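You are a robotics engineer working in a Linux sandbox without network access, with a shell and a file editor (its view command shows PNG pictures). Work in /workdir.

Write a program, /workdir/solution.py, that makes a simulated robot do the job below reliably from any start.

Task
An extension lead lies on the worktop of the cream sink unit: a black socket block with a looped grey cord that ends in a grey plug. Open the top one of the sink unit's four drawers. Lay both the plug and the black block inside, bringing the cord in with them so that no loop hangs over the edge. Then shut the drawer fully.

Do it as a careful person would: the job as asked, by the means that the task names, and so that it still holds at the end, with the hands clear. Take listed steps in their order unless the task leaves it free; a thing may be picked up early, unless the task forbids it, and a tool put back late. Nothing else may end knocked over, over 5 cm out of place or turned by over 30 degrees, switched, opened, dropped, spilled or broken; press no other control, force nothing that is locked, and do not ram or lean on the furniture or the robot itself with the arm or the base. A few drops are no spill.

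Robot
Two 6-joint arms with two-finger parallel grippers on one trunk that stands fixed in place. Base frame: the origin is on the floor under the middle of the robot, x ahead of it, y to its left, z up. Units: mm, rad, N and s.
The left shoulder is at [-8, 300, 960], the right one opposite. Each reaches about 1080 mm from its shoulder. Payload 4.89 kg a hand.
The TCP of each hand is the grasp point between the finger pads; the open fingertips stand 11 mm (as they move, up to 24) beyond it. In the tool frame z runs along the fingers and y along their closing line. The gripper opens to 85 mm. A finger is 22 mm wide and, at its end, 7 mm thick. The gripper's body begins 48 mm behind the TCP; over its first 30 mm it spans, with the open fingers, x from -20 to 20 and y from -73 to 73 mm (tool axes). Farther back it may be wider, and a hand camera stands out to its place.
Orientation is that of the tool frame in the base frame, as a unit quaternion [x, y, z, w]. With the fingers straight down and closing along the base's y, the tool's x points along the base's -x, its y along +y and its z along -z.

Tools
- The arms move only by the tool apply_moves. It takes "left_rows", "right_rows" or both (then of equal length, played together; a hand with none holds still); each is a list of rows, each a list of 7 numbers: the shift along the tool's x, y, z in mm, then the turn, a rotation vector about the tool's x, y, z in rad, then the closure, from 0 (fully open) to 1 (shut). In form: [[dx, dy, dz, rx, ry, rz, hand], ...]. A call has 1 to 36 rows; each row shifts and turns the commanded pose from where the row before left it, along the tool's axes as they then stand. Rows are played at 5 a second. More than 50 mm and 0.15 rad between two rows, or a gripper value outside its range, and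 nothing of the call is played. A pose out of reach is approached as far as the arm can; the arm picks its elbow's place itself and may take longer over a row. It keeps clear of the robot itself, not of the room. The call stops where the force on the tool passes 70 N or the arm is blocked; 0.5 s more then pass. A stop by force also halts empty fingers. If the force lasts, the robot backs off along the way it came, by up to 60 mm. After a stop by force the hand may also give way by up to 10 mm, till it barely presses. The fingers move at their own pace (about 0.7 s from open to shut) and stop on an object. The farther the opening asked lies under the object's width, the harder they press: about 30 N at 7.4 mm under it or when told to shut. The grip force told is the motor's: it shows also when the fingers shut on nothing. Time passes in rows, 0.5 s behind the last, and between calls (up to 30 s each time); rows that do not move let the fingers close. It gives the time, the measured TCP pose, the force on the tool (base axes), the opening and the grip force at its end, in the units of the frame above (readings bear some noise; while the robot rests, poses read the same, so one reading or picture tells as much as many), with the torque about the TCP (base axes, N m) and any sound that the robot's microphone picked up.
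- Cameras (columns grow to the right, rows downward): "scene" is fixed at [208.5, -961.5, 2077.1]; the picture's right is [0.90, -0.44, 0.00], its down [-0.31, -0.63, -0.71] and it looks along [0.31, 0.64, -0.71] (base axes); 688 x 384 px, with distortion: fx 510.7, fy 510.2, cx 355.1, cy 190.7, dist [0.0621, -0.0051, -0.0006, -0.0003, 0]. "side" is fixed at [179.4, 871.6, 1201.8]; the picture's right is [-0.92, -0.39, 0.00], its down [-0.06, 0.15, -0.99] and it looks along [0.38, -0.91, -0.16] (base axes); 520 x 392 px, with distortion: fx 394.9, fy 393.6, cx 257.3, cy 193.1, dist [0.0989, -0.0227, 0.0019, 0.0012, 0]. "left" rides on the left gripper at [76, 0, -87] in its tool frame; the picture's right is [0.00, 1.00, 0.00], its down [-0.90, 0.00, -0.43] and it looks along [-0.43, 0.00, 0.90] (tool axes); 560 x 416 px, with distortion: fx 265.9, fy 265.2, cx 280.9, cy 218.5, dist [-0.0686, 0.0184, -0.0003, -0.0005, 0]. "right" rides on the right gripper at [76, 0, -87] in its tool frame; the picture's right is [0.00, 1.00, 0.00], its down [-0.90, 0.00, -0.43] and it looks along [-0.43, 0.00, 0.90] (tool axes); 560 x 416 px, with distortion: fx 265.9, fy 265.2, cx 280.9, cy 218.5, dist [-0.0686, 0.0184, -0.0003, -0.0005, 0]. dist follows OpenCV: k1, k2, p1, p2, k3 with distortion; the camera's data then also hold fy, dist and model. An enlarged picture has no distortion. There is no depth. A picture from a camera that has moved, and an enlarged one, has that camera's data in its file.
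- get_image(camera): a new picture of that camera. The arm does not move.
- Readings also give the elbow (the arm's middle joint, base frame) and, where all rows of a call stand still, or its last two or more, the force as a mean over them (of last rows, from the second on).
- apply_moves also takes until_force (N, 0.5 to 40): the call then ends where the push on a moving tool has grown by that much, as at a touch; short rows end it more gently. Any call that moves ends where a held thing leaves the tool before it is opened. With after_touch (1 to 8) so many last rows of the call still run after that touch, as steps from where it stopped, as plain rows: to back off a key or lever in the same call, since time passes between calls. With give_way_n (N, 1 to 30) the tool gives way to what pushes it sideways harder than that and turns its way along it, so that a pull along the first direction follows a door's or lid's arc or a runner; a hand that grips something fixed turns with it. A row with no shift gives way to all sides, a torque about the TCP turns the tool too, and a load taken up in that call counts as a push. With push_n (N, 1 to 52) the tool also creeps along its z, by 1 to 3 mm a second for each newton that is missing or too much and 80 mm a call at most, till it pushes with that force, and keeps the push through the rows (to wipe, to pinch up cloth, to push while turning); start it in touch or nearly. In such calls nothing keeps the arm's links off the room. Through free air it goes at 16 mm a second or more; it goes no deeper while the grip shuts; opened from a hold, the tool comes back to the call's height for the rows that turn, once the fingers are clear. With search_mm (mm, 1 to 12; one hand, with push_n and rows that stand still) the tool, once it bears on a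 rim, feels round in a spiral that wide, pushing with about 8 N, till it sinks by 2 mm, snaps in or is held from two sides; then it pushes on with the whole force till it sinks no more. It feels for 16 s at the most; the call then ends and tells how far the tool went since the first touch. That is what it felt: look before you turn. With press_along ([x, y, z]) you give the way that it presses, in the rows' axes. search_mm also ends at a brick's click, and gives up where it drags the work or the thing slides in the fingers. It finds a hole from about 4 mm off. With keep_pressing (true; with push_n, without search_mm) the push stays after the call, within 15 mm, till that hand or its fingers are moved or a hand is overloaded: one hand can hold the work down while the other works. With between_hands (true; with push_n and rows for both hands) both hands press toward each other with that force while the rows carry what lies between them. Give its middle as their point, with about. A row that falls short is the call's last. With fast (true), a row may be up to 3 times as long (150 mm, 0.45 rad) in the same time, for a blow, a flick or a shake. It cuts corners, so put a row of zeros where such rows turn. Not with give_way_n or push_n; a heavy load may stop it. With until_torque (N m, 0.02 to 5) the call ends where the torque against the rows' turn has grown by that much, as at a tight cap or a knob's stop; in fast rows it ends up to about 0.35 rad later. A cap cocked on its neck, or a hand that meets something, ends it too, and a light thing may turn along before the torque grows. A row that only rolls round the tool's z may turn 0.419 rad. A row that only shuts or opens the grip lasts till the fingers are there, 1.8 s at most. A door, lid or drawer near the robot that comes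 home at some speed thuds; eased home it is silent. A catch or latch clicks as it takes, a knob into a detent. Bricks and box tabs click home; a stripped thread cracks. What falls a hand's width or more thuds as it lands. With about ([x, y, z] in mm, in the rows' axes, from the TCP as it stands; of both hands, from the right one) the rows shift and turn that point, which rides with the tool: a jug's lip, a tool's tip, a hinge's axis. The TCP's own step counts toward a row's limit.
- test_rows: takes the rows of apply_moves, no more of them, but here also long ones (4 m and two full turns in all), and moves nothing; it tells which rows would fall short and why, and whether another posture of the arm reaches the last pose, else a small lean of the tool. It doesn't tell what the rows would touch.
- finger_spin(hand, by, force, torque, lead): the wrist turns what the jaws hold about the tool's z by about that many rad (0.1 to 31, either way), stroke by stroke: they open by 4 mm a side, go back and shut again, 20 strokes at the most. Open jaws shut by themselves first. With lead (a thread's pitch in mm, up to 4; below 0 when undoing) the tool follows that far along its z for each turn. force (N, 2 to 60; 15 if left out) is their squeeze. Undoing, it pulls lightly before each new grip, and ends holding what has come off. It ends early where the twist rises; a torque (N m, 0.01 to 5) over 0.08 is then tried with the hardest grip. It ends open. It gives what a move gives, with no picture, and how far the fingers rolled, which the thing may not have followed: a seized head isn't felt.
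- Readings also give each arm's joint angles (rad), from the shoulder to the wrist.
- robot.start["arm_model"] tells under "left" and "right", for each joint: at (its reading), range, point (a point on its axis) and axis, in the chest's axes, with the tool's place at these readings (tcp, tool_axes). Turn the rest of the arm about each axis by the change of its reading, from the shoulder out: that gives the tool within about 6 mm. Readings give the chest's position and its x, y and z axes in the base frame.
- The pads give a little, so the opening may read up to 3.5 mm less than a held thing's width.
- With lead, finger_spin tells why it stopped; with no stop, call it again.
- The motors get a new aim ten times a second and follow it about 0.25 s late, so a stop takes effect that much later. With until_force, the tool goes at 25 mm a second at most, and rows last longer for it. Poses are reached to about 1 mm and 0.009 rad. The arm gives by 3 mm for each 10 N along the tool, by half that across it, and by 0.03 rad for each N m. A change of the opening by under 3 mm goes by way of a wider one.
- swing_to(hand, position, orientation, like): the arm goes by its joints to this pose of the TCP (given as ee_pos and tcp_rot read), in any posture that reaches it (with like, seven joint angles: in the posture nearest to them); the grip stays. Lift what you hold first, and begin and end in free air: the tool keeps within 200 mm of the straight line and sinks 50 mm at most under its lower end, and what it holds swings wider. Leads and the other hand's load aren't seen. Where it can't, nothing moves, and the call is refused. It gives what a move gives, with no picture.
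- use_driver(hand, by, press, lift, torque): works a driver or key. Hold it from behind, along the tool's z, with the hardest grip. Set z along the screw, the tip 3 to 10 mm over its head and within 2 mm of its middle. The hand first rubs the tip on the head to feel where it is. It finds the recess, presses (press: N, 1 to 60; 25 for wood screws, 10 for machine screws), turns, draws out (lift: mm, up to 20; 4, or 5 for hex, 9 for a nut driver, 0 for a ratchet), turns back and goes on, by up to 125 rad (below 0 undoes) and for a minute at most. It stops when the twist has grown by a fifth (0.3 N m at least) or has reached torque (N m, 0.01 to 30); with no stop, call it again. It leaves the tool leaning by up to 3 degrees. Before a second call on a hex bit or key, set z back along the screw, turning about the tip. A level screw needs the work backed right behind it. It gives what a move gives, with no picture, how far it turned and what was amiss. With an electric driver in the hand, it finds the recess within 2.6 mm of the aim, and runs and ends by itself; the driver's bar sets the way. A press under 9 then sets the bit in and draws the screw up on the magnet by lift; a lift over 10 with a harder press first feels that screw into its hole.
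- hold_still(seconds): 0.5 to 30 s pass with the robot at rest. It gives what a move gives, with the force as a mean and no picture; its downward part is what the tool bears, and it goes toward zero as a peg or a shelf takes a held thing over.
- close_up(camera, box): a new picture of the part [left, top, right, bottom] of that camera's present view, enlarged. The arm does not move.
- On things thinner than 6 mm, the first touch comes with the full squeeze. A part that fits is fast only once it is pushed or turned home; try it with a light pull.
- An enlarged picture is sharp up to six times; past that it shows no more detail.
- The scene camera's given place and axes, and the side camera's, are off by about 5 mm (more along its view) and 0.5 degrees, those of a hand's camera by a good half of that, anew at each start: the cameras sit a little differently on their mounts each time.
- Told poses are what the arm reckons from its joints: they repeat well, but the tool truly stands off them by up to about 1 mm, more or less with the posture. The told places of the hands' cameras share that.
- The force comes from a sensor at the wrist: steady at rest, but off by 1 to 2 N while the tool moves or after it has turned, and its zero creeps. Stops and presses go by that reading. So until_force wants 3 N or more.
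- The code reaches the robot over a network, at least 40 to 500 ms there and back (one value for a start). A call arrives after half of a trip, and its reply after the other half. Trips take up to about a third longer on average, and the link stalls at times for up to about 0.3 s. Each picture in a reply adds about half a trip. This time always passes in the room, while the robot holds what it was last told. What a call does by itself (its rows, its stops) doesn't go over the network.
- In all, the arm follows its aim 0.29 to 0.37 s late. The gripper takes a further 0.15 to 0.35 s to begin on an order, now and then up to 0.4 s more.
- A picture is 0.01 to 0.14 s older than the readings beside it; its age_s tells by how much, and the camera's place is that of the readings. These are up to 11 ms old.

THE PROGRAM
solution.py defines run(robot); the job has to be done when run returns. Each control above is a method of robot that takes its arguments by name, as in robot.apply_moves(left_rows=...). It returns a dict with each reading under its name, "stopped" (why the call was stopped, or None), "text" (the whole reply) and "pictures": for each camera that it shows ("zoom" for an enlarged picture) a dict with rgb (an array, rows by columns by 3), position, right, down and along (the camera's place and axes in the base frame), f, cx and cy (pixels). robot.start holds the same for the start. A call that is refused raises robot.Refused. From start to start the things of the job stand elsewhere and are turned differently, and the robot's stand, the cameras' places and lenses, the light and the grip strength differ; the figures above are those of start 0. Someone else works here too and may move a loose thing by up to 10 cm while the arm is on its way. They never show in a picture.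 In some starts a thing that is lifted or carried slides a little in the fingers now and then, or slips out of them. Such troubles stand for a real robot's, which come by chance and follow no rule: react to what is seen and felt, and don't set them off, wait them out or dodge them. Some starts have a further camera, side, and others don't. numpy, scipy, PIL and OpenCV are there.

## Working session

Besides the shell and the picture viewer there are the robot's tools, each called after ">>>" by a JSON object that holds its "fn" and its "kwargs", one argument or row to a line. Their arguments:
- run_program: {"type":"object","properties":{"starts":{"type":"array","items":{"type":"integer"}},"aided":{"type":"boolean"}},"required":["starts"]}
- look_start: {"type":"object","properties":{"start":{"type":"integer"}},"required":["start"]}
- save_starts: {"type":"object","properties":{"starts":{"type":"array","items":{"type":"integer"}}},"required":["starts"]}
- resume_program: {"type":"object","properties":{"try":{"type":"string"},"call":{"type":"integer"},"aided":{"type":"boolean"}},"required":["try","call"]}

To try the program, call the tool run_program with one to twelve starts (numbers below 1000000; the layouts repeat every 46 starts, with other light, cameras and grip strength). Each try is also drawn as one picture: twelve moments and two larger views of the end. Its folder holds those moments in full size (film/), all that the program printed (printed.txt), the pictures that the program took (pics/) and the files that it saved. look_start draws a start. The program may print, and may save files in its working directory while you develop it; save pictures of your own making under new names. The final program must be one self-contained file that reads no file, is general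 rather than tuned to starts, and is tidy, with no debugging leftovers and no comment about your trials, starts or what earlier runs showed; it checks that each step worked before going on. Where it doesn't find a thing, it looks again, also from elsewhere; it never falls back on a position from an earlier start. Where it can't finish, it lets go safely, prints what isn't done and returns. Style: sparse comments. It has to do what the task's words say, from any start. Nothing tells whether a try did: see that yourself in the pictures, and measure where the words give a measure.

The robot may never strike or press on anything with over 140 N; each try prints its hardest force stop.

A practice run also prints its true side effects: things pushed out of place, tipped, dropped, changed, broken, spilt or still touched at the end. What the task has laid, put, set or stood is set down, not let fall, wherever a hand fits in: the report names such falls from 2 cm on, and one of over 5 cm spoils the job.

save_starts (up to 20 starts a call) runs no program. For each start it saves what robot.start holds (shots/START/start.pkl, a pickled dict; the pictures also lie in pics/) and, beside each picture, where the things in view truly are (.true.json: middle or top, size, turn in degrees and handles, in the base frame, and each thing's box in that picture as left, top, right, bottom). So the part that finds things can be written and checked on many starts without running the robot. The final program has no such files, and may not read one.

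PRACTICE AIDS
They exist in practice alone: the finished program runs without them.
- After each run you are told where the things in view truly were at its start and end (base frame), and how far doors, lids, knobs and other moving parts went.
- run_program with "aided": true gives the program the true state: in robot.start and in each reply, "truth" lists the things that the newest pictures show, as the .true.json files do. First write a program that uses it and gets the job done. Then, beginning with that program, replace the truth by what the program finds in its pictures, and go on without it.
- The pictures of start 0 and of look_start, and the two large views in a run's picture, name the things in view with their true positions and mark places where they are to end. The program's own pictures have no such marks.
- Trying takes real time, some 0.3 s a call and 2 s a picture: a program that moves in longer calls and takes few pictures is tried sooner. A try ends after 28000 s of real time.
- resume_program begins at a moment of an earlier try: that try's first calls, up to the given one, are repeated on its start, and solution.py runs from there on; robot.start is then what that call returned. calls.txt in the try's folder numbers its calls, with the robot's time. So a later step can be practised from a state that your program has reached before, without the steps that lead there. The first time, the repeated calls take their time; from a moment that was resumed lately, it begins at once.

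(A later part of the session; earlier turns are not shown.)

View /workdir/v/m.png

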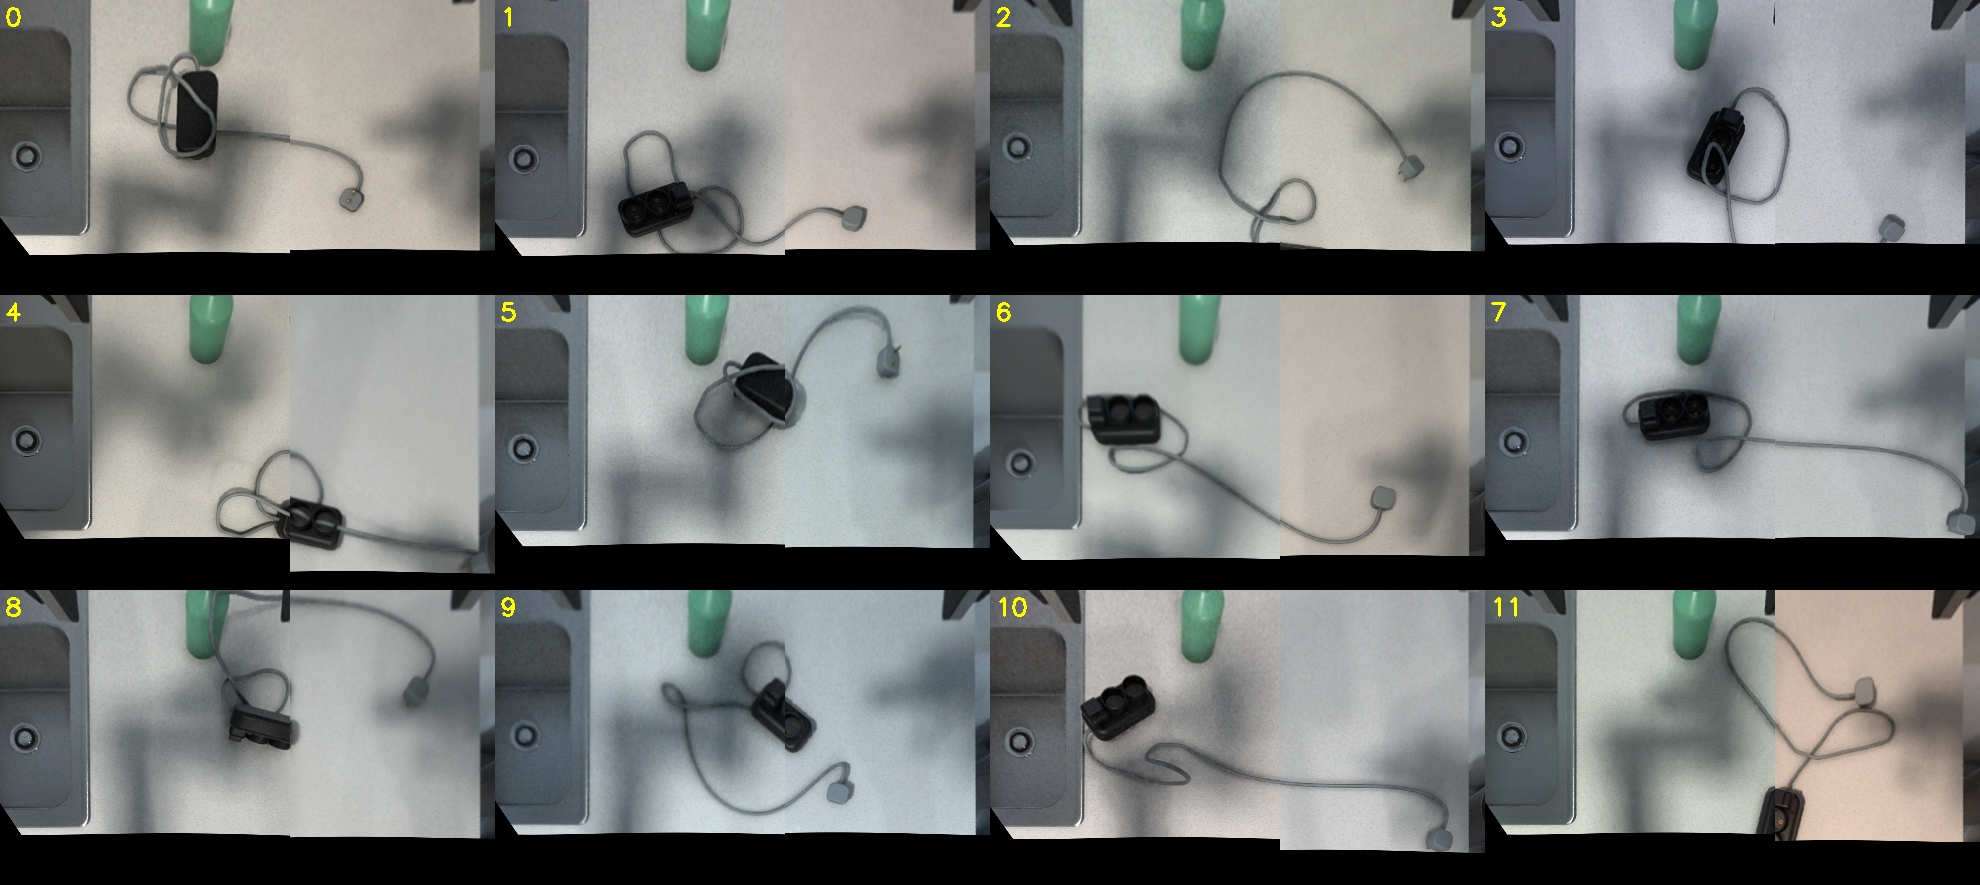

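>>> {"fn": "run_program", "kwargs": {
  "starts": [12,13,14,15,16,17,18,19,20,21,22,23],
  "aided": true
}}

```text
start 12: the program ran to its end; ended at 8 s after 13 calls; force stops 0; side effects: none; picture: runs/008_start12/film.png
truly, at the start (base frame, mm): top sink unit drawer middle [824.0, -139.0, 787.0], slid to 0.0 (shut 0.0, open 475.0); extension plug middle [707.0, -256.0, 931.0], turned 3.0 degrees; extension block middle [736.0, 258.0, 935.0], turned 73.0 degrees; extension block switch middle [749.0, 302.0, 961.0], turned to -10.0 degrees (shut -10.0, open 10.0)
truly, at the end (base frame, mm): top sink unit drawer middle [824.0, -139.0, 787.0], slid to 0.0 (shut 0.0, open 475.0); extension plug middle [707.0, -256.0, 931.0], turned 3.0 degrees; extension block middle [736.0, 258.0, 935.0], turned 73.0 degrees; extension block switch middle [749.0, 302.0, 961.0], turned to -10.0 degrees (shut -10.0, open 10.0); extension lead middle [833.0, 101.0, 917.0]; soap pump middle [1038.0, 96.0, 1054.0], slid to -0.0 (shut 0.0, open 13.0); soap dispenser middle [1038.0, 90.0, 966.0], turned 180.0 degrees
truly, parts that move: top sink unit drawer slides from 0 (shut) to 475 (open) mm: 0 at the start, 0 to 0 on the way, 0 at the end; extension block switch turns from -10 (shut) to 10 (open) degrees: -10 at the start, -10 to -10 on the way, -10 at the end; soap pump slides from 0 (shut) to 13 (open) mm: -0 at the start, -0 to -0 on the way, -0 at the end

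start 13: the program ran to its end; ended at 8 s after 13 calls; force stops 0; side effects: none; picture: runs/008_start13/film.png
truly, at the start (base frame, mm): top sink unit drawer middle [925.0, -39.0, 787.0], slid to 0.0 (shut 0.0, open 475.0); extension plug middle [1057.0, -113.0, 931.0], turned -4.0 degrees; extension block middle [788.0, 119.0, 933.0], turned -24.0 degrees; extension block switch middle [830.0, 100.0, 959.0], turned to -10.0 degrees (shut -10.0, open 10.0)
truly, at the end (base frame, mm): top sink unit drawer middle [925.0, -39.0, 787.0], slid to 0.0 (shut 0.0, open 475.0); extension plug middle [1057.0, -113.0, 931.0], turned -4.0 degrees; extension block middle [788.0, 119.0, 933.0], turned -24.0 degrees; extension block switch middle [830.0, 100.0, 959.0], turned to -10.0 degrees (shut -10.0, open 10.0); soap pump middle [1138.0, 196.0, 1054.0], slid to -0.0 (shut 0.0, open 13.0); extension lead middle [1031.0, 23.0, 916.0]; soap dispenser middle [1138.0, 190.0, 966.0], turned 180.0 degrees
truly, parts that move: top sink unit drawer slides from 0 (shut) to 475 (open) mm: 0 at the start, 0 to 0 on the way, 0 at the end; extension block switch turns from -10 (shut) to 10 (open) degrees: -10 at the start, -10 to -10 on the way, -10 at the end; soap pump slides from 0 (shut) to 13 (open) mm: -0 at the start, -0 to -0 on the way, -0 at the end

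start 14: the program ran to its end; ended at 9 s after 13 calls; force stops 0; side effects: none; picture: runs/008_start14/film.png
truly, at the start (base frame, mm): top sink unit drawer middle [975.0, 11.0, 787.0], slid to 0.0 (shut 0.0, open 475.0); extension plug middle [1043.0, -245.0, 931.0], turned 147.0 degrees; extension block middle [897.0, 96.0, 933.0], turned -41.0 degrees
truly, at the end (base frame, mm): top sink unit drawer middle [975.0, 11.0, 787.0], slid to 0.0 (shut 0.0, open 475.0); extension plug middle [1043.0, -245.0, 931.0], turned 147.0 degrees; extension block middle [897.0, 96.0, 933.0], turned -41.0 degrees; extension block switch middle [932.0, 65.0, 959.0], turned to -10.0 degrees (shut -10.0, open 10.0); soap pump middle [1188.0, 246.0, 1054.0], slid to -0.0 (shut 0.0, open 13.0); soap dispenser middle [1188.0, 240.0, 966.0], turned 180.0 degrees; extension lead middle [1100.0, -51.0, 922.0]
truly, parts that move: top sink unit drawer slides from 0 (shut) to 475 (open) mm: 0 at the start, 0 to 0 on the way, 0 at the end; extension block switch turns from -10 (shut) to 10 (open) degrees: -10 at the start, -10 to -10 on the way, -10 at the end; soap pump slides from 0 (shut) to 13 (open) mm: -0 at the start, -0 to -0 on the way, -0 at the end

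start 15: the program ran to its end; ended at 12 s after 13 calls; force stops 0; side effects: none; picture: runs/008_start15/film.png
truly, at the start (base frame, mm): top sink unit drawer middle [824.0, -139.0, 787.0], slid to 0.0 (shut 0.0, open 475.0); extension plug middle [901.0, -157.0, 930.0], turned 111.0 degrees; extension block middle [737.0, 106.0, 933.0], turned -38.0 degrees; extension block switch middle [773.0, 77.0, 959.0], turned to -10.0 degrees (shut -10.0, open 10.0)
truly, at the end (base frame, mm): top sink unit drawer middle [824.0, -139.0, 787.0], slid to 0.0 (shut 0.0, open 475.0); extension plug middle [901.0, -157.0, 930.0], turned 111.0 degrees; extension block middle [737.0, 106.0, 933.0], turned -38.0 degrees; extension block switch middle [773.0, 77.0, 959.0], turned to -10.0 degrees (shut -10.0, open 10.0); soap pump middle [1038.0, 96.0, 1054.0], slid to -0.0 (shut 0.0, open 13.0); extension lead middle [872.0, 21.0, 944.0]; soap dispenser middle [1038.0, 90.0, 966.0], turned 180.0 degrees
truly, parts that move: top sink unit drawer slides from 0 (shut) to 475 (open) mm: 0 at the start, 0 to 0 on the way, 0 at the end; extension block switch turns from -10 (shut) to 10 (open) degrees: -10 at the start, -10 to -10 on the way, -10 at the end; soap pump slides from 0 (shut) to 13 (open) mm: -0 at the start, -0 to -0 on the way, -0 at the end

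start 16: the program ran to its end; ended at 7 s after 13 calls; force stops 0; side effects: none; picture: runs/008_start16/film.png
truly, at the start (base frame, mm): top sink unit drawer middle [925.0, -39.0, 787.0], slid to 0.0 (shut 0.0, open 475.0); extension plug middle [994.0, -21.0, 932.0], turned 15.0 degrees; extension block middle [973.0, 233.0, 938.0], turned 13.0 degrees
truly, at the end (base frame, mm): top sink unit drawer middle [925.0, -39.0, 787.0], slid to 0.0 (shut 0.0, open 475.0); extension plug middle [994.0, -21.0, 932.0], turned 15.0 degrees; extension block middle [973.0, 233.0, 938.0], turned 13.0 degrees; extension block switch middle [1015.0, 243.0, 968.0], turned to -10.0 degrees (shut -10.0, open 10.0); soap pump middle [1037.0, 3.0, 945.0], slid to -0.0 (shut 0.0, open 13.0); extension lead middle [1060.0, 224.0, 932.0]; soap dispenser middle [1123.0, 20.0, 946.0], turned -99.0 degrees
truly, parts that move: top sink unit drawer slides from 0 (shut) to 475 (open) mm: 0 at the start, 0 to 0 on the way, 0 at the end; extension block switch turns from -10 (shut) to 10 (open) degrees: -10 at the start, -10 to -10 on the way, -10 at the end; soap pump slides from 0 (shut) to 13 (open) mm: -0 at the start, -0 to -0 on the way, -0 at the end

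start 17: the program ran to its end; ended at 10 s after 13 calls; force stops 0; side effects: none; picture: runs/008_start17/film.png
truly, at the start (base frame, mm): top sink unit drawer middle [925.0, -39.0, 787.0], slid to 0.0 (shut 0.0, open 475.0); extension plug middle [918.0, -169.0, 931.0], turned 111.0 degrees; extension block middle [680.0, 327.0, 942.0], turned -72.0 degrees; extension block switch middle [679.0, 278.0, 922.0], turned to -9.6 degrees (shut -10.0, open 10.0)
truly, at the end (base frame, mm): top sink unit drawer middle [925.0, -39.0, 787.0], slid to 0.0 (shut 0.0, open 475.0); extension plug middle [918.0, -169.0, 931.0], turned 111.0 degrees; extension block middle [680.0, 327.0, 942.0], turned -72.0 degrees; extension lead middle [903.0, 126.0, 941.0]; extension block switch middle [679.0, 278.0, 922.0], turned to -9.6 degrees (shut -10.0, open 10.0); soap pump middle [1138.0, 196.0, 1054.0], slid to -0.0 (shut 0.0, open 13.0); soap dispenser middle [1138.0, 190.0, 966.0], turned 180.0 degrees
truly, parts that move: top sink unit drawer slides from 0 (shut) to 475 (open) mm: 0 at the start, 0 to 0 on the way, 0 at the end; extension block switch turns from -10 (shut) to 10 (open) degrees: -9.6 at the start, -9.6 to -9.6 on the way, -9.6 at the end; soap pump slides from 0 (shut) to 13 (open) mm: -0 at the start, -0 to -0 on the way, -0 at the end

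start 18: the program ran to its end; ended at 7 s after 13 calls; force stops 0; side effects: none; picture: runs/008_start18/film.png
truly, at the start (base frame, mm): top sink unit drawer middle [924.0, -139.0, 787.0], slid to 0.0 (shut 0.0, open 475.0); extension plug middle [982.0, -157.0, 931.0], turned 119.0 degrees; extension block middle [906.0, 82.0, 938.0], turned 112.0 degrees
truly, at the end (base frame, mm): top sink unit drawer middle [924.0, -139.0, 787.0], slid to 0.0 (shut 0.0, open 475.0); extension plug middle [982.0, -157.0, 931.0], turned 119.0 degrees; extension block middle [906.0, 82.0, 938.0], turned 112.0 degrees; extension block switch middle [889.0, 126.0, 961.0], turned to -10.0 degrees (shut -10.0, open 10.0); extension lead middle [948.0, 114.0, 916.0]; soap pump middle [1138.0, 96.0, 1054.0], slid to -0.0 (shut 0.0, open 13.0); soap dispenser middle [1138.0, 90.0, 966.0], turned 180.0 degrees
truly, parts that move: top sink unit drawer slides from 0 (shut) to 475 (open) mm: 0 at the start, 0 to 0 on the way, 0 at the end; extension block switch turns from -10 (shut) to 10 (open) degrees: -10 at the start, -10 to -10 on the way, -10 at the end; soap pump slides from 0 (shut) to 13 (open) mm: -0 at the start, -0 to -0 on the way, -0 at the end

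start 19: the program ran to its end; ended at 8 s after 13 calls; force stops 0; side effects: none; picture: runs/008_start19/film.png
truly, at the start (base frame, mm): top sink unit drawer middle [1024.0, -139.0, 787.0], slid to 0.0 (shut 0.0, open 475.0); extension plug middle [1085.0, -251.0, 927.0], turned 75.0 degrees; extension block middle [1037.0, 338.0, 946.0], turned -171.0 degrees
truly, at the end (base frame, mm): top sink unit drawer middle [1024.0, -139.0, 787.0], slid to 0.0 (shut 0.0, open 475.0); extension plug middle [1085.0, -251.0, 927.0], turned 75.0 degrees; extension block middle [1037.0, 338.0, 946.0], turned -171.0 degrees; extension block switch middle [988.0, 329.0, 965.0], turned to -10.0 degrees (shut -10.0, open 10.0); extension lead middle [1105.0, 169.0, 921.0]; soap pump middle [1238.0, 96.0, 1054.0], slid to -0.0 (shut 0.0, open 13.0)
truly, parts that move: top sink unit drawer slides from 0 (shut) to 475 (open) mm: 0 at the start, 0 to 0 on the way, 0 at the end; extension block switch turns from -10 (shut) to 10 (open) degrees: -10 at the start, -10 to -10 on the way, -10 at the end; soap pump slides from 0 (shut) to 13 (open) mm: -0 at the start, -0 to -0 on the way, -0 at the end

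start 20: the program ran to its end; ended at 10 s after 13 calls; force stops 0; side effects: none; picture: runs/008_start20/film.png
truly, at the start (base frame, mm): top sink unit drawer middle [925.0, -139.0, 787.0], slid to 0.0 (shut 0.0, open 475.0); extension plug middle [1062.0, -372.0, 930.0], turned -82.0 degrees; extension block middle [967.0, 18.0, 938.0], turned 6.0 degrees
truly, at the end (base frame, mm): top sink unit drawer middle [925.0, -139.0, 787.0], slid to 0.0 (shut 0.0, open 475.0); extension plug middle [1062.0, -372.0, 930.0], turned -82.0 degrees; extension block middle [967.0, 18.0, 938.0], turned 6.0 degrees; extension block switch middle [1010.0, 23.0, 968.0], turned to -10.0 degrees (shut -10.0, open 10.0); extension lead middle [1060.0, -76.0, 918.0]
truly, parts that move: top sink unit drawer slides from 0 (shut) to 475 (open) mm: 0 at the start, 0 to 0 on the way, 0 at the end; extension block switch turns from -10 (shut) to 10 (open) degrees: -10 at the start, -10 to -10 on the way, -10 at the end

start 21: the program ran to its end; ended at 8 s after 13 calls; force stops 0; side effects: none; picture: runs/008_start21/film.png
truly, at the start (base frame, mm): top sink unit drawer middle [1025.0, 61.0, 787.0], slid to 0.0 (shut 0.0, open 475.0); extension plug middle [813.0, -249.0, 928.0], turned 23.0 degrees; extension block middle [818.0, 192.0, 933.0], turned 43.0 degrees; extension block switch middle [851.0, 223.0, 959.0], turned to -10.0 degrees (shut -10.0, open 10.0)
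truly, at the end (base frame, mm): top sink unit drawer middle [1025.0, 61.0, 787.0], slid to 0.0 (shut 0.0, open 475.0); extension plug middle [813.0, -249.0, 928.0], turned 23.0 degrees; extension block middle [818.0, 192.0, 933.0], turned 43.0 degrees; extension block switch middle [851.0, 223.0, 959.0], turned to -10.0 degrees (shut -10.0, open 10.0); extension lead middle [957.0, 84.0, 919.0]; soap pump middle [1238.0, 296.0, 1054.0], slid to -0.0 (shut 0.0, open 13.0); soap dispenser middle [1238.0, 289.0, 966.0], turned 180.0 degrees
truly, parts that move: top sink unit drawer slides from 0 (shut) to 475 (open) mm: 0 at the start, 0 to 0 on the way, 0 at the end; extension block switch turns from -10 (shut) to 10 (open) degrees: -10 at the start, -10 to -10 on the way, -10 at the end; soap pump slides from 0 (shut) to 13 (open) mm: -0 at the start, -0 to -0 on the way, -0 at the end

start 22: the program ran to its end; ended at 8 s after 13 calls; force stops 0; side effects: none; picture: runs/008_start22/film.png
truly, at the start (base frame, mm): top sink unit drawer middle [975.0, -89.0, 787.0], slid to 0.0 (shut 0.0, open 475.0); extension plug middle [803.0, -95.0, 933.0], turned -29.0 degrees; extension block middle [944.0, 164.0, 941.0], turned 114.0 degrees; extension block switch middle [923.0, 205.0, 967.0], turned to -10.0 degrees (shut -10.0, open 10.0)
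truly, at the end (base frame, mm): top sink unit drawer middle [975.0, -89.0, 787.0], slid to 0.0 (shut 0.0, open 475.0); extension plug middle [803.0, -95.0, 933.0], turned -29.0 degrees; extension block middle [944.0, 164.0, 941.0], turned 114.0 degrees; extension block switch middle [923.0, 205.0, 967.0], turned to -10.0 degrees (shut -10.0, open 10.0); extension lead middle [945.0, 171.0, 926.0]; soap pump middle [1188.0, 146.0, 1054.0], slid to -0.0 (shut 0.0, open 13.0); soap dispenser middle [1188.0, 140.0, 966.0], turned 180.0 degrees
truly, parts that move: top sink unit drawer slides from 0 (shut) to 475 (open) mm: 0 at the start, 0 to 0 on the way, 0 at the end; extension block switch turns from -10 (shut) to 10 (open) degrees: -10 at the start, -10 to -10 on the way, -10 at the end; soap pump slides from 0 (shut) to 13 (open) mm: -0 at the start, -0 to -0 on the way, -0 at the end

start 23: the program ran to its end; ended at 13 s after 13 calls; force stops 0; side effects: none; picture: runs/008_start23/film.png
truly, at the start (base frame, mm): top sink unit drawer middle [875.0, -289.0, 787.0], slid to 0.0 (shut 0.0, open 475.0); extension plug middle [962.0, -437.0, 931.0], turned -64.0 degrees; extension block middle [742.0, -191.0, 933.0], turned 33.0 degrees
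truly, at the end (base frame, mm): top sink unit drawer middle [875.0, -289.0, 787.0], slid to 0.0 (shut 0.0, open 475.0); extension plug middle [962.0, -437.0, 931.0], turned -64.0 degrees; extension block middle [742.0, -191.0, 933.0], turned 33.0 degrees; extension block switch middle [780.0, -166.0, 959.0], turned to -10.0 degrees (shut -10.0, open 10.0); extension lead middle [1010.0, -279.0, 917.0]; soap pump middle [1088.0, -53.0, 1054.0], slid to -0.0 (shut 0.0, open 13.0); soap dispenser middle [1088.0, -60.0, 966.0], turned -180.0 degrees
truly, parts that move: top sink unit drawer slides from 0 (shut) to 475 (open) mm: 0 at the start, 0 to 0 on the way, 0 at the end; extension block switch turns from -10 (shut) to 10 (open) degrees: -10 at the start, -10 to -10 on the way, -10 at the end; soap pump slides from 0 (shut) to 13 (open) mm: -0 at the start, -0 to -0 on the way, -0 at the end
```

>>> {"fn": "run_program", "kwargs": {
  "starts": [24,25,26,27,28,29,30,31,32,33,34,35],
  "aided": true
}}

```text
start 24: the program ran to its end; ended at 7 s after 13 calls; force stops 0; side effects: none; picture: runs/009_start24/film.png
truly, at the start (base frame, mm): top sink unit drawer middle [1035.0, 202.0, 787.0], slid to 0.0 (shut 0.0, open 475.0); extension plug middle [881.0, 100.0, 940.0], turned 83.0 degrees; extension block middle [857.0, 302.0, 939.0], turned -46.0 degrees
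truly, at the end (base frame, mm): top sink unit drawer middle [1035.0, 202.0, 787.0], slid to 0.0 (shut 0.0, open 475.0); extension plug middle [881.0, 100.0, 940.0], turned 83.0 degrees; extension block middle [857.0, 302.0, 939.0], turned -46.0 degrees; extension lead middle [811.0, 286.0, 947.0]; soap pump middle [1019.0, 520.0, 1054.0], slid to -0.0 (shut 0.0, open 13.0); extension block switch middle [892.0, 269.0, 916.0], turned to -8.1 degrees (shut -10.0, open 10.0); soap dispenser middle [1024.0, 515.0, 966.0], turned -135.0 degrees
truly, parts that move: top sink unit drawer slides from 0 (shut) to 475 (open) mm: 0 at the start, 0 to 0 on the way, 0 at the end; soap pump slides from 0 (shut) to 13 (open) mm: -0 at the start, -0 to -0 on the way, -0 at the end; extension block switch turns from -10 (shut) to 10 (open) degrees: -8.1 at the start, -8.1 to -8.1 on the way, -8.1 at the end

start 25: the program ran to its end; ended at 9 s after 13 calls; force stops 0; side effects: none; picture: runs/009_start25/film.png
truly, at the start (base frame, mm): top sink unit drawer middle [975.0, 11.0, 787.0], slid to 0.0 (shut 0.0, open 475.0); extension plug middle [941.0, -120.0, 930.0], turned -89.0 degrees; extension block middle [854.0, 53.0, 933.0], turned 106.0 degrees; extension block switch middle [841.0, 97.0, 959.0], turned to -10.0 degrees (shut -10.0, open 10.0)
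truly, at the end (base frame, mm): top sink unit drawer middle [975.0, 11.0, 787.0], slid to 0.0 (shut 0.0, open 475.0); extension plug middle [941.0, -120.0, 930.0], turned -89.0 degrees; extension block middle [854.0, 53.0, 933.0], turned 106.0 degrees; extension block switch middle [841.0, 97.0, 959.0], turned to -10.0 degrees (shut -10.0, open 10.0); soap pump middle [1188.0, 246.0, 1054.0], slid to -0.0 (shut 0.0, open 13.0); extension lead middle [988.0, 62.0, 915.0]; soap dispenser middle [1188.0, 240.0, 966.0], turned 180.0 degrees
truly, parts that move: top sink unit drawer slides from 0 (shut) to 475 (open) mm: 0 at the start, 0 to 0 on the way, 0 at the end; extension block switch turns from -10 (shut) to 10 (open) degrees: -10 at the start, -10 to -10 on the way, -10 at the end; soap pump slides from 0 (shut) to 13 (open) mm: -0 at the start, -0 to -0 on the way, -0 at the end

start 26: the program ran to its end; ended at 13 s after 13 calls; force stops 0; side effects: none; picture: runs/009_start26/film.png
truly, at the start (base frame, mm): top sink unit drawer middle [925.0, -39.0, 787.0], slid to 0.0 (shut 0.0, open 475.0); extension plug middle [1039.0, -90.0, 931.0], turned -61.0 degrees; extension block middle [848.0, 296.0, 935.0], turned 27.0 degrees
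truly, at the end (base frame, mm): top sink unit drawer middle [925.0, -39.0, 787.0], slid to 0.0 (shut 0.0, open 475.0); extension plug middle [1039.0, -90.0, 931.0], turned -61.0 degrees; extension block middle [848.0, 296.0, 935.0], turned 27.0 degrees; extension block switch middle [888.0, 317.0, 963.0], turned to -10.0 degrees (shut -10.0, open 10.0); soap pump middle [1138.0, 197.0, 1054.0], slid to -0.0 (shut 0.0, open 13.0); extension lead middle [1030.0, 168.0, 917.0]; soap dispenser middle [1138.0, 190.0, 966.0], turned -180.0 degrees
truly, parts that move: top sink unit drawer slides from 0 (shut) to 475 (open) mm: 0 at the start, 0 to 0 on the way, 0 at the end; extension block switch turns from -10 (shut) to 10 (open) degrees: -10 at the start, -10 to -10 on the way, -10 at the end; soap pump slides from 0 (shut) to 13 (open) mm: -0 at the start, -0 to -0 on the way, -0 at the end

start 27: the program ran to its end; ended at 7 s after 13 calls; force stops 0; side effects: none; picture: runs/009_start27/film.png
truly, at the start (base frame, mm): top sink unit drawer middle [825.0, -39.0, 787.0], slid to 0.0 (shut 0.0, open 475.0); extension plug middle [879.0, -236.0, 930.0], turned 109.0 degrees; extension block middle [737.0, 60.0, 939.0], turned 165.0 degrees; extension block switch middle [690.0, 70.0, 962.0], turned to -10.0 degrees (shut -10.0, open 10.0)
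truly, at the end (base frame, mm): top sink unit drawer middle [825.0, -39.0, 787.0], slid to 0.0 (shut 0.0, open 475.0); extension plug middle [879.0, -236.0, 930.0], turned 109.0 degrees; extension block middle [737.0, 60.0, 939.0], turned 165.0 degrees; extension block switch middle [690.0, 70.0, 962.0], turned to -10.0 degrees (shut -10.0, open 10.0); soap pump middle [1038.0, 196.0, 1054.0], slid to -0.0 (shut 0.0, open 13.0); extension lead middle [804.0, 76.0, 918.0]; soap dispenser middle [1038.0, 190.0, 966.0], turned 180.0 degrees
truly, parts that move: top sink unit drawer slides from 0 (shut) to 475 (open) mm: 0 at the start, 0 to 0 on the way, 0 at the end; extension block switch turns from -10 (shut) to 10 (open) degrees: -10 at the start, -10 to -10 on the way, -10 at the end; soap pump slides from 0 (shut) to 13 (open) mm: -0 at the start, -0 to -0 on the way, -0 at the end

start 28: the program ran to its end; ended at 14 s after 13 calls; force stops 0; side effects: none; picture: runs/009_start28/film.png
truly, at the start (base frame, mm): top sink unit drawer middle [825.0, 61.0, 787.0], slid to 0.0 (shut 0.0, open 475.0); extension plug middle [744.0, -145.0, 930.0], turned 18.0 degrees; extension block middle [900.0, 86.0, 940.0], turned 11.0 degrees
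truly, at the end (base frame, mm): top sink unit drawer middle [825.0, 61.0, 787.0], slid to 0.0 (shut 0.0, open 475.0); extension plug middle [744.0, -145.0, 930.0], turned 18.0 degrees; extension block middle [900.0, 86.0, 940.0], turned 11.0 degrees; soap pump middle [1038.0, 297.0, 1054.0], slid to -0.0 (shut 0.0, open 13.0); extension lead middle [915.0, 127.0, 940.0]; soap dispenser middle [1038.0, 290.0, 966.0], turned -180.0 degrees; extension block switch middle [946.0, 97.0, 916.0], turned to -8.8 degrees (shut -10.0, open 10.0)
truly, parts that move: top sink unit drawer slides from 0 (shut) to 475 (open) mm: 0 at the start, 0 to 0 on the way, 0 at the end; soap pump slides from 0 (shut) to 13 (open) mm: -0 at the start, -0 to -0 on the way, -0 at the end; extension block switch turns from -10 (shut) to 10 (open) degrees: -8.8 at the start, -8.8 to -8.8 on the way, -8.8 at the end

start 29: the program ran to its end; ended at 10 s after 13 calls; force stops 0; side effects: none; picture: runs/009_start29/film.png
truly, at the start (base frame, mm): top sink unit drawer middle [875.0, -89.0, 787.0], slid to 0.0 (shut 0.0, open 475.0); extension plug middle [789.0, -51.0, 930.0], turned -108.0 degrees; extension block middle [878.0, 175.0, 943.0], turned 4.0 degrees; extension lead middle [870.0, 114.0, 918.0]; extension block switch middle [923.0, 176.0, 972.0], turned to -10.0 degrees (shut -10.0, open 10.0)
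truly, at the end (base frame, mm): top sink unit drawer middle [875.0, -89.0, 787.0], slid to 0.0 (shut 0.0, open 475.0); extension plug middle [789.0, -51.0, 930.0], turned -108.0 degrees; extension block middle [878.0, 175.0, 943.0], turned 4.0 degrees; extension block switch middle [923.0, 176.0, 972.0], turned to -10.0 degrees (shut -10.0, open 10.0); extension lead middle [870.0, 114.0, 918.0]; soap pump middle [1088.0, 146.0, 1054.0], slid to -0.0 (shut 0.0, open 13.0); soap dispenser middle [1088.0, 140.0, 966.0], turned -180.0 degrees
truly, parts that move: top sink unit drawer slides from 0 (shut) to 475 (open) mm: 0 at the start, 0 to 0 on the way, 0 at the end; extension block switch turns from -10 (shut) to 10 (open) degrees: -10 at the start, -10 to -10 on the way, -10 at the end; soap pump slides from 0 (shut) to 13 (open) mm: -0 at the start, -0 to -0 on the way, -0 at the end

start 30: the program ran to its end; ended at 8 s after 13 calls; force stops 0; side effects: none; picture: runs/009_start30/film.png
truly, at the start (base frame, mm): top sink unit drawer middle [975.0, 111.0, 787.0], slid to 0.0 (shut 0.0, open 475.0); extension plug middle [935.0, -186.0, 926.0], turned 55.0 degrees; extension block middle [896.0, 342.0, 955.0], turned 158.0 degrees; extension block switch middle [864.0, 383.0, 965.0], turned to -10.0 degrees (shut -10.0, open 10.0)
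truly, at the end (base frame, mm): top sink unit drawer middle [975.0, 111.0, 787.0], slid to 0.0 (shut 0.0, open 475.0); extension plug middle [935.0, -186.0, 926.0], turned 55.0 degrees; extension block middle [896.0, 342.0, 955.0], turned 158.0 degrees; extension block switch middle [864.0, 383.0, 965.0], turned to -10.0 degrees (shut -10.0, open 10.0); extension lead middle [950.0, 190.0, 928.0]; soap pump middle [1188.0, 346.0, 1054.0], slid to -0.0 (shut 0.0, open 13.0); soap dispenser middle [1188.0, 340.0, 966.0], turned 180.0 degrees
truly, parts that move: top sink unit drawer slides from 0 (shut) to 475 (open) mm: 0 at the start, 0 to 0 on the way, 0 at the end; extension block switch turns from -10 (shut) to 10 (open) degrees: -10 at the start, -10 to -10 on the way, -10 at the end; soap pump slides from 0 (shut) to 13 (open) mm: -0 at the start, -0 to -0 on the way, -0 at the end

start 31: the program ran to its end; ended at 12 s after 13 calls; force stops 0; side effects: none; picture: runs/009_start31/film.png
truly, at the start (base frame, mm): top sink unit drawer middle [975.0, -89.0, 787.0], slid to 0.0 (shut 0.0, open 475.0); extension plug middle [1053.0, -213.0, 930.0], turned -100.0 degrees; extension block middle [881.0, 152.0, 933.0], turned 86.0 degrees; extension block switch middle [884.0, 198.0, 959.0], turned to -10.0 degrees (shut -10.0, open 10.0)
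truly, at the end (base frame, mm): top sink unit drawer middle [975.0, -89.0, 787.0], slid to 0.0 (shut 0.0, open 475.0); extension plug middle [1053.0, -213.0, 930.0], turned -100.0 degrees; extension block middle [881.0, 152.0, 933.0], turned 86.0 degrees; extension block switch middle [884.0, 198.0, 959.0], turned to -10.0 degrees (shut -10.0, open 10.0); extension lead middle [1037.0, 93.0, 915.0]; soap pump middle [1188.0, 146.0, 1054.0], slid to -0.0 (shut 0.0, open 13.0); soap dispenser middle [1188.0, 140.0, 966.0], turned 180.0 degrees
truly, parts that move: top sink unit drawer slides from 0 (shut) to 475 (open) mm: 0 at the start, 0 to 0 on the way, 0 at the end; extension block switch turns from -10 (shut) to 10 (open) degrees: -10 at the start, -10 to -10 on the way, -10 at the end; soap pump slides from 0 (shut) to 13 (open) mm: -0 at the start, -0 to -0 on the way, -0 at the end

start 32: the program ran to its end; ended at 11 s after 13 calls; force stops 0; side effects: none; picture: runs/009_start32/film.png
truly, at the start (base frame, mm): top sink unit drawer middle [925.0, 61.0, 787.0], slid to 0.0 (shut 0.0, open 475.0); extension plug middle [864.0, -181.0, 927.0], turned 51.0 degrees; extension block middle [842.0, 388.0, 937.0], turned 26.0 degrees; extension block switch middle [882.0, 408.0, 965.0], turned to -10.0 degrees (shut -10.0, open 10.0); extension lead middle [942.0, 226.0, 918.0]
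truly, at the end (base frame, mm): top sink unit drawer middle [925.0, 61.0, 787.0], slid to 0.0 (shut 0.0, open 475.0); extension plug middle [864.0, -181.0, 927.0], turned 51.0 degrees; extension block middle [842.0, 388.0, 937.0], turned 26.0 degrees; extension block switch middle [882.0, 408.0, 965.0], turned to -10.0 degrees (shut -10.0, open 10.0); soap pump middle [1138.0, 297.0, 1054.0], slid to -0.0 (shut 0.0, open 13.0); extension lead middle [942.0, 226.0, 918.0]; soap dispenser middle [1138.0, 290.0, 966.0], turned -180.0 degrees
truly, parts that move: top sink unit drawer slides from 0 (shut) to 475 (open) mm: 0 at the start, 0 to 0 on the way, 0 at the end; extension block switch turns from -10 (shut) to 10 (open) degrees: -10 at the start, -10 to -10 on the way, -10 at the end; soap pump slides from 0 (shut) to 13 (open) mm: -0 at the start, -0 to -0 on the way, -0 at the end

start 33: the program ran to its end; ended at 8 s after 13 calls; force stops 0; side effects: none; picture: runs/009_start33/film.png
truly, at the start (base frame, mm): top sink unit drawer middle [1024.0, -139.0, 787.0], slid to 0.0 (shut 0.0, open 475.0); extension plug middle [855.0, -260.0, 927.0], turned 72.0 degrees; extension block middle [876.0, 126.0, 950.0], turned -104.0 degrees
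truly, at the end (base frame, mm): top sink unit drawer middle [1024.0, -139.0, 787.0], slid to 0.0 (shut 0.0, open 475.0); extension plug middle [855.0, -260.0, 927.0], turned 72.0 degrees; extension block middle [876.0, 126.0, 950.0], turned -104.0 degrees; extension block switch middle [868.0, 89.0, 987.0], turned to -10.0 degrees (shut -10.0, open 10.0); extension lead middle [927.0, 33.0, 932.0]; soap pump middle [1238.0, 96.0, 1054.0], slid to -0.0 (shut 0.0, open 13.0)
truly, parts that move: top sink unit drawer slides from 0 (shut) to 475 (open) mm: 0 at the start, 0 to 0 on the way, 0 at the end; extension block switch turns from -10 (shut) to 10 (open) degrees: -10 at the start, -10 to -10 on the way, -10 at the end; soap pump slides from 0 (shut) to 13 (open) mm: -0 at the start, -0 to -0 on the way, -0 at the end

start 34: the program ran to its end; ended at 13 s after 13 calls; force stops 0; side effects: none; picture: runs/009_start34/film.png
truly, at the start (base frame, mm): top sink unit drawer middle [825.0, 61.0, 787.0], slid to 0.0 (shut 0.0, open 475.0); extension plug middle [865.0, -133.0, 931.0], turned -100.0 degrees; extension block middle [836.0, 188.0, 937.0], turned 6.0 degrees
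truly, at the end (base frame, mm): top sink unit drawer middle [825.0, 61.0, 787.0], slid to 0.0 (shut 0.0, open 475.0); extension plug middle [865.0, -133.0, 931.0], turned -100.0 degrees; extension block middle [836.0, 188.0, 937.0], turned 6.0 degrees; extension block switch middle [880.0, 192.0, 966.0], turned to -10.0 degrees (shut -10.0, open 10.0); extension lead middle [916.0, 138.0, 919.0]; soap dispenser middle [1120.0, 307.0, 973.0], turned -170.0 degrees
truly, parts that move: top sink unit drawer slides from 0 (shut) to 475 (open) mm: 0 at the start, 0 to 0 on the way, 0 at the end; extension block switch turns from -10 (shut) to 10 (open) degrees: -10 at the start, -10 to -10 on the way, -10 at the end

start 35: the program ran to its end; ended at 8 s after 13 calls; force stops 0; side effects: none; picture: runs/009_start35/film.png
truly, at the start (base frame, mm): top sink unit drawer middle [1025.0, 61.0, 787.0], slid to 0.0 (shut 0.0, open 475.0); extension plug middle [1044.0, -224.0, 931.0], turned -1.0 degrees; extension block middle [905.0, 205.0, 933.0], turned 56.0 degrees
truly, at the end (base frame, mm): top sink unit drawer middle [1025.0, 61.0, 787.0], slid to 0.0 (shut 0.0, open 475.0); extension plug middle [1044.0, -224.0, 931.0], turned -1.0 degrees; extension block middle [905.0, 205.0, 933.0], turned 56.0 degrees; extension block switch middle [930.0, 243.0, 959.0], turned to -10.0 degrees (shut -10.0, open 10.0); soap pump middle [1238.0, 296.0, 1054.0], slid to -0.0 (shut 0.0, open 13.0); extension lead middle [1072.0, 103.0, 918.0]; soap dispenser middle [1238.0, 289.0, 966.0], turned 180.0 degrees
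truly, parts that move: top sink unit drawer slides from 0 (shut) to 475 (open) mm: 0 at the start, 0 to 0 on the way, 0 at the end; extension block switch turns from -10 (shut) to 10 (open) degrees: -10 at the start, -10 to -10 on the way, -10 at the end; soap pump slides from 0 (shut) to 13 (open) mm: -0 at the start, -0 to -0 on the way, -0 at the end
```

>>> {"fn": "run_program", "kwargs": {
  "starts": [36,37,38,39,40,41,42,43,44,45],
  "aided": true
}}

```text
start 36: the program ran to its end; ended at 12 s after 13 calls; force stops 0; side effects: none; picture: runs/010_start36/film.png
truly, at the start (base frame, mm): top sink unit drawer middle [974.0, -189.0, 787.0], slid to 0.0 (shut 0.0, open 475.0); extension plug middle [1119.0, -47.0, 926.0], turned 78.0 degrees; extension block middle [1037.0, 443.0, 769.0], turned -61.0 degrees
truly, at the end (base frame, mm): top sink unit drawer middle [974.0, -189.0, 787.0], slid to 0.0 (shut 0.0, open 475.0); extension plug middle [1119.0, -47.0, 926.0], turned 78.0 degrees; extension block middle [1037.0, 443.0, 769.0], turned -61.0 degrees; soap pump middle [1194.0, 39.0, 1054.0], slid to -0.0 (shut 0.0, open 13.0)
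truly, parts that move: top sink unit drawer slides from 0 (shut) to 475 (open) mm: 0 at the start, 0 to 0 on the way, 0 at the end; soap pump slides from 0 (shut) to 13 (open) mm: -0 at the start, -0 to -0 on the way, -0 at the end

start 37: the program ran to its end; ended at 14 s after 13 calls; force stops 0; side effects: none; picture: runs/010_start37/film.png
truly, at the start (base frame, mm): top sink unit drawer middle [1124.0, -139.0, 787.0], slid to 0.0 (shut 0.0, open 475.0); extension plug middle [1018.0, -105.0, 930.0], turned -110.0 degrees; extension block middle [955.0, 234.0, 933.0], turned -3.0 degrees
truly, at the end (base frame, mm): top sink unit drawer middle [1124.0, -139.0, 787.0], slid to 0.0 (shut 0.0, open 475.0); extension plug middle [1018.0, -105.0, 930.0], turned -110.0 degrees; extension block middle [955.0, 234.0, 933.0], turned -3.0 degrees; extension block switch middle [1001.0, 232.0, 959.0], turned to -10.0 degrees (shut -10.0, open 10.0); extension lead middle [1097.0, 118.0, 917.0]
truly, parts that move: top sink unit drawer slides from 0 (shut) to 475 (open) mm: 0 at the start, 0 to 0 on the way, 0 at the end; extension block switch turns from -10 (shut) to 10 (open) degrees: -10 at the start, -10 to -10 on the way, -10 at the end

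start 38: the program ran to its end; ended at 7 s after 13 calls; force stops 0; side effects: none; picture: runs/010_start38/film.png
truly, at the start (base frame, mm): top sink unit drawer middle [825.0, -89.0, 787.0], slid to 0.0 (shut 0.0, open 475.0); extension plug middle [888.0, -175.0, 930.0], turned 95.0 degrees; extension block middle [648.0, -38.0, 948.0], turned -125.0 degrees; extension block switch middle [600.0, -61.0, 942.0], turned to -10.0 degrees (shut -10.0, open 10.0); extension lead middle [805.0, -7.0, 930.0]
truly, at the end (base frame, mm): top sink unit drawer middle [825.0, -89.0, 787.0], slid to 0.0 (shut 0.0, open 475.0); extension plug middle [888.0, -175.0, 930.0], turned 95.0 degrees; extension block middle [648.0, -38.0, 948.0], turned -125.0 degrees; soap pump middle [1038.0, 147.0, 1054.0], slid to -0.0 (shut 0.0, open 13.0); extension lead middle [805.0, -7.0, 930.0]; extension block switch middle [600.0, -61.0, 942.0], turned to -10.0 degrees (shut -10.0, open 10.0); soap dispenser middle [1038.0, 140.0, 966.0], turned -180.0 degrees
truly, parts that move: top sink unit drawer slides from 0 (shut) to 475 (open) mm: 0 at the start, 0 to 0 on the way, 0 at the end; extension block switch turns from -10 (shut) to 10 (open) degrees: -10 at the start, -10 to -10 on the way, -10 at the end; soap pump slides from 0 (shut) to 13 (open) mm: -0 at the start, -0 to -0 on the way, -0 at the end

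start 39: the program ran to its end; ended at 8 s after 13 calls; force stops 0; side effects: none; picture: runs/010_start39/film.png
truly, at the start (base frame, mm): top sink unit drawer middle [1105.0, 132.0, 787.0], slid to 0.0 (shut 0.0, open 475.0); extension plug middle [1002.0, -11.0, 928.0], turned 64.0 degrees; extension block middle [790.0, 228.0, 933.0], turned 58.0 degrees; extension block switch middle [814.0, 268.0, 959.0], turned to -10.0 degrees (shut -10.0, open 10.0)
truly, at the end (base frame, mm): top sink unit drawer middle [1105.0, 132.0, 787.0], slid to 0.0 (shut 0.0, open 475.0); extension plug middle [1002.0, -11.0, 928.0], turned 64.0 degrees; extension block middle [790.0, 228.0, 933.0], turned 58.0 degrees; extension block switch middle [814.0, 268.0, 959.0], turned to -10.0 degrees (shut -10.0, open 10.0); extension lead middle [979.0, 269.0, 917.0]; soap pump middle [1090.0, 449.0, 1054.0], slid to -0.0 (shut 0.0, open 13.0); soap dispenser middle [1095.0, 444.0, 966.0], turned -135.0 degrees
truly, parts that move: top sink unit drawer slides from 0 (shut) to 475 (open) mm: 0 at the start, 0 to 0 on the way, 0 at the end; extension block switch turns from -10 (shut) to 10 (open) degrees: -10 at the start, -10 to -10 on the way, -10 at the end; soap pump slides from 0 (shut) to 13 (open) mm: -0 at the start, -0 to -0 on the way, -0 at the end

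start 40: the program ran to its end; ended at 12 s after 13 calls; force stops 0; side effects: none; picture: runs/010_start40/film.png
truly, at the start (base frame, mm): top sink unit drawer middle [925.0, -39.0, 787.0], slid to 0.0 (shut 0.0, open 475.0); extension plug middle [950.0, -230.0, 926.0], turned 98.0 degrees; extension block middle [746.0, 106.0, 933.0], turned 88.0 degrees; extension block switch middle [747.0, 152.0, 959.0], turned to -10.0 degrees (shut -10.0, open 10.0)
truly, at the end (base frame, mm): top sink unit drawer middle [925.0, -39.0, 787.0], slid to 0.0 (shut 0.0, open 475.0); extension plug middle [950.0, -230.0, 926.0], turned 98.0 degrees; extension block middle [746.0, 106.0, 933.0], turned 88.0 degrees; extension block switch middle [747.0, 152.0, 959.0], turned to -10.0 degrees (shut -10.0, open 10.0); soap pump middle [1138.0, 197.0, 1054.0], slid to -0.0 (shut 0.0, open 13.0); extension lead middle [934.0, 69.0, 927.0]; soap dispenser middle [1138.0, 190.0, 966.0], turned -180.0 degrees
truly, parts that move: top sink unit drawer slides from 0 (shut) to 475 (open) mm: 0 at the start, 0 to 0 on the way, 0 at the end; extension block switch turns from -10 (shut) to 10 (open) degrees: -10 at the start, -10 to -10 on the way, -10 at the end; soap pump slides from 0 (shut) to 13 (open) mm: -0 at the start, -0 to -0 on the way, -0 at the end

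start 41: the program ran to its end; ended at 9 s after 13 calls; force stops 0; side effects: none; picture: runs/010_start41/film.png
truly, at the start (base frame, mm): top sink unit drawer middle [925.0, -39.0, 787.0], slid to 0.0 (shut 0.0, open 475.0); extension plug middle [909.0, -377.0, 932.0], turned 48.0 degrees; extension block middle [1125.0, 60.0, 942.0], turned 64.0 degrees
truly, at the end (base frame, mm): top sink unit drawer middle [925.0, -39.0, 787.0], slid to 0.0 (shut 0.0, open 475.0); extension plug middle [909.0, -377.0, 932.0], turned 48.0 degrees; extension block middle [1125.0, 60.0, 942.0], turned 64.0 degrees; soap pump middle [1138.0, 196.0, 1054.0], slid to -0.0 (shut 0.0, open 13.0); extension lead middle [1016.0, 9.0, 925.0]; soap dispenser middle [1138.0, 190.0, 966.0], turned 180.0 degrees
truly, parts that move: top sink unit drawer slides from 0 (shut) to 475 (open) mm: 0 at the start, 0 to 0 on the way, 0 at the end; soap pump slides from 0 (shut) to 13 (open) mm: -0 at the start, -0 to -0 on the way, -0 at the end

start 42: the program ran to its end; ended at 9 s after 13 calls; force stops 0; side effects: none; picture: runs/010_start42/film.png
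truly, at the start (base frame, mm): top sink unit drawer middle [825.0, 61.0, 787.0], slid to 0.0 (shut 0.0, open 475.0); extension plug middle [946.0, -175.0, 926.0], turned 94.0 degrees; extension block middle [649.0, 184.0, 933.0], turned -22.0 degrees; extension block switch middle [692.0, 167.0, 959.0], turned to -10.0 degrees (shut -10.0, open 10.0)
truly, at the end (base frame, mm): top sink unit drawer middle [825.0, 61.0, 787.0], slid to 0.0 (shut 0.0, open 475.0); extension plug middle [946.0, -175.0, 926.0], turned 94.0 degrees; extension block middle [649.0, 184.0, 933.0], turned -22.0 degrees; extension block switch middle [692.0, 167.0, 959.0], turned to -10.0 degrees (shut -10.0, open 10.0); soap pump middle [1038.0, 296.0, 1054.0], slid to -0.0 (shut 0.0, open 13.0); extension lead middle [930.0, 91.0, 919.0]; soap dispenser middle [1038.0, 290.0, 966.0], turned 180.0 degrees
truly, parts that move: top sink unit drawer slides from 0 (shut) to 475 (open) mm: 0 at the start, 0 to 0 on the way, 0 at the end; extension block switch turns from -10 (shut) to 10 (open) degrees: -10 at the start, -10 to -10 on the way, -10 at the end; soap pump slides from 0 (shut) to 13 (open) mm: -0 at the start, -0 to -0 on the way, -0 at the end

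start 43: the program ran to its end; ended at 9 s after 13 calls; force stops 0; side effects: none; picture: runs/010_start43/film.png
truly, at the start (base frame, mm): top sink unit drawer middle [874.0, -289.0, 787.0], slid to 0.0 (shut 0.0, open 475.0); extension plug middle [1029.0, -461.0, 931.0], turned -128.0 degrees; extension block middle [723.0, -188.0, 953.0], turned -174.0 degrees; extension block switch middle [675.0, -167.0, 949.0], turned to -10.0 degrees (shut -10.0, open 10.0)
truly, at the end (base frame, mm): top sink unit drawer middle [874.0, -289.0, 787.0], slid to 0.0 (shut 0.0, open 475.0); extension plug middle [1029.0, -461.0, 931.0], turned -128.0 degrees; extension block middle [723.0, -188.0, 953.0], turned -174.0 degrees; extension lead middle [810.0, -296.0, 931.0]; extension block switch middle [675.0, -167.0, 949.0], turned to -10.0 degrees (shut -10.0, open 10.0); soap pump middle [1088.0, -54.0, 1054.0], slid to -0.0 (shut 0.0, open 13.0); soap dispenser middle [1088.0, -60.0, 966.0], turned 180.0 degrees
truly, parts that move: top sink unit drawer slides from 0 (shut) to 475 (open) mm: 0 at the start, 0 to 0 on the way, 0 at the end; extension block switch turns from -10 (shut) to 10 (open) degrees: -10 at the start, -10 to -10 on the way, -10 at the end; soap pump slides from 0 (shut) to 13 (open) mm: -0 at the start, -0 to -0 on the way, -0 at the end

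start 44: the program ran to its end; ended at 11 s after 13 calls; force stops 0; side effects: none; picture: runs/010_start44/film.png
truly, at the start (base frame, mm): top sink unit drawer middle [875.0, 11.0, 787.0], slid to 0.0 (shut 0.0, open 475.0); extension plug middle [666.0, -14.0, 930.0], turned 148.0 degrees; extension block middle [855.0, 169.0, 941.0], turned 109.0 degrees; extension block switch middle [837.0, 211.0, 967.0], turned to -10.0 degrees (shut -10.0, open 10.0); extension lead middle [823.0, 210.0, 925.0]
truly, at the end (base frame, mm): top sink unit drawer middle [875.0, 11.0, 787.0], slid to 0.0 (shut 0.0, open 475.0); extension plug middle [666.0, -14.0, 930.0], turned 148.0 degrees; extension block middle [855.0, 169.0, 941.0], turned 109.0 degrees; extension block switch middle [837.0, 211.0, 967.0], turned to -10.0 degrees (shut -10.0, open 10.0); extension lead middle [823.0, 210.0, 925.0]; soap pump middle [1088.0, 247.0, 1054.0], slid to -0.0 (shut 0.0, open 13.0); soap dispenser middle [1088.0, 240.0, 966.0], turned -180.0 degrees
truly, parts that move: top sink unit drawer slides from 0 (shut) to 475 (open) mm: 0 at the start, 0 to 0 on the way, 0 at the end; extension block switch turns from -10 (shut) to 10 (open) degrees: -10 at the start, -10 to -10 on the way, -10 at the end; soap pump slides from 0 (shut) to 13 (open) mm: -0 at the start, -0 to -0 on the way, -0 at the end

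start 45: the program ran to its end; ended at 8 s after 13 calls; force stops 0; side effects: none; picture: runs/010_start45/film.png
truly, at the start (base frame, mm): top sink unit drawer middle [825.0, 11.0, 787.0], slid to 0.0 (shut 0.0, open 475.0); extension plug middle [643.0, -199.0, 931.0], turned -5.0 degrees; extension block middle [782.0, 424.0, 942.0], turned 162.0 degrees; extension block switch middle [743.0, 456.0, 925.0], turned to -9.6 degrees (shut -10.0, open 10.0); extension lead middle [780.0, 187.0, 932.0]
truly, at the end (base frame, mm): top sink unit drawer middle [825.0, 11.0, 787.0], slid to 0.0 (shut 0.0, open 475.0); extension plug middle [643.0, -199.0, 931.0], turned -5.0 degrees; extension block middle [782.0, 424.0, 942.0], turned 162.0 degrees; extension lead middle [780.0, 187.0, 932.0]; soap pump middle [1038.0, 246.0, 1054.0], slid to -0.0 (shut 0.0, open 13.0); extension block switch middle [743.0, 456.0, 925.0], turned to -9.6 degrees (shut -10.0, open 10.0); soap dispenser middle [1038.0, 240.0, 966.0], turned 180.0 degrees
truly, parts that move: top sink unit drawer slides from 0 (shut) to 475 (open) mm: 0 at the start, 0 to 0 on the way, 0 at the end; extension block switch turns from -10 (shut) to 10 (open) degrees: -9.6 at the start, -9.6 to -9.6 on the way, -9.6 at the end; soap pump slides from 0 (shut) to 13 (open) mm: -0 at the start, -0 to -0 on the way, -0 at the end
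```

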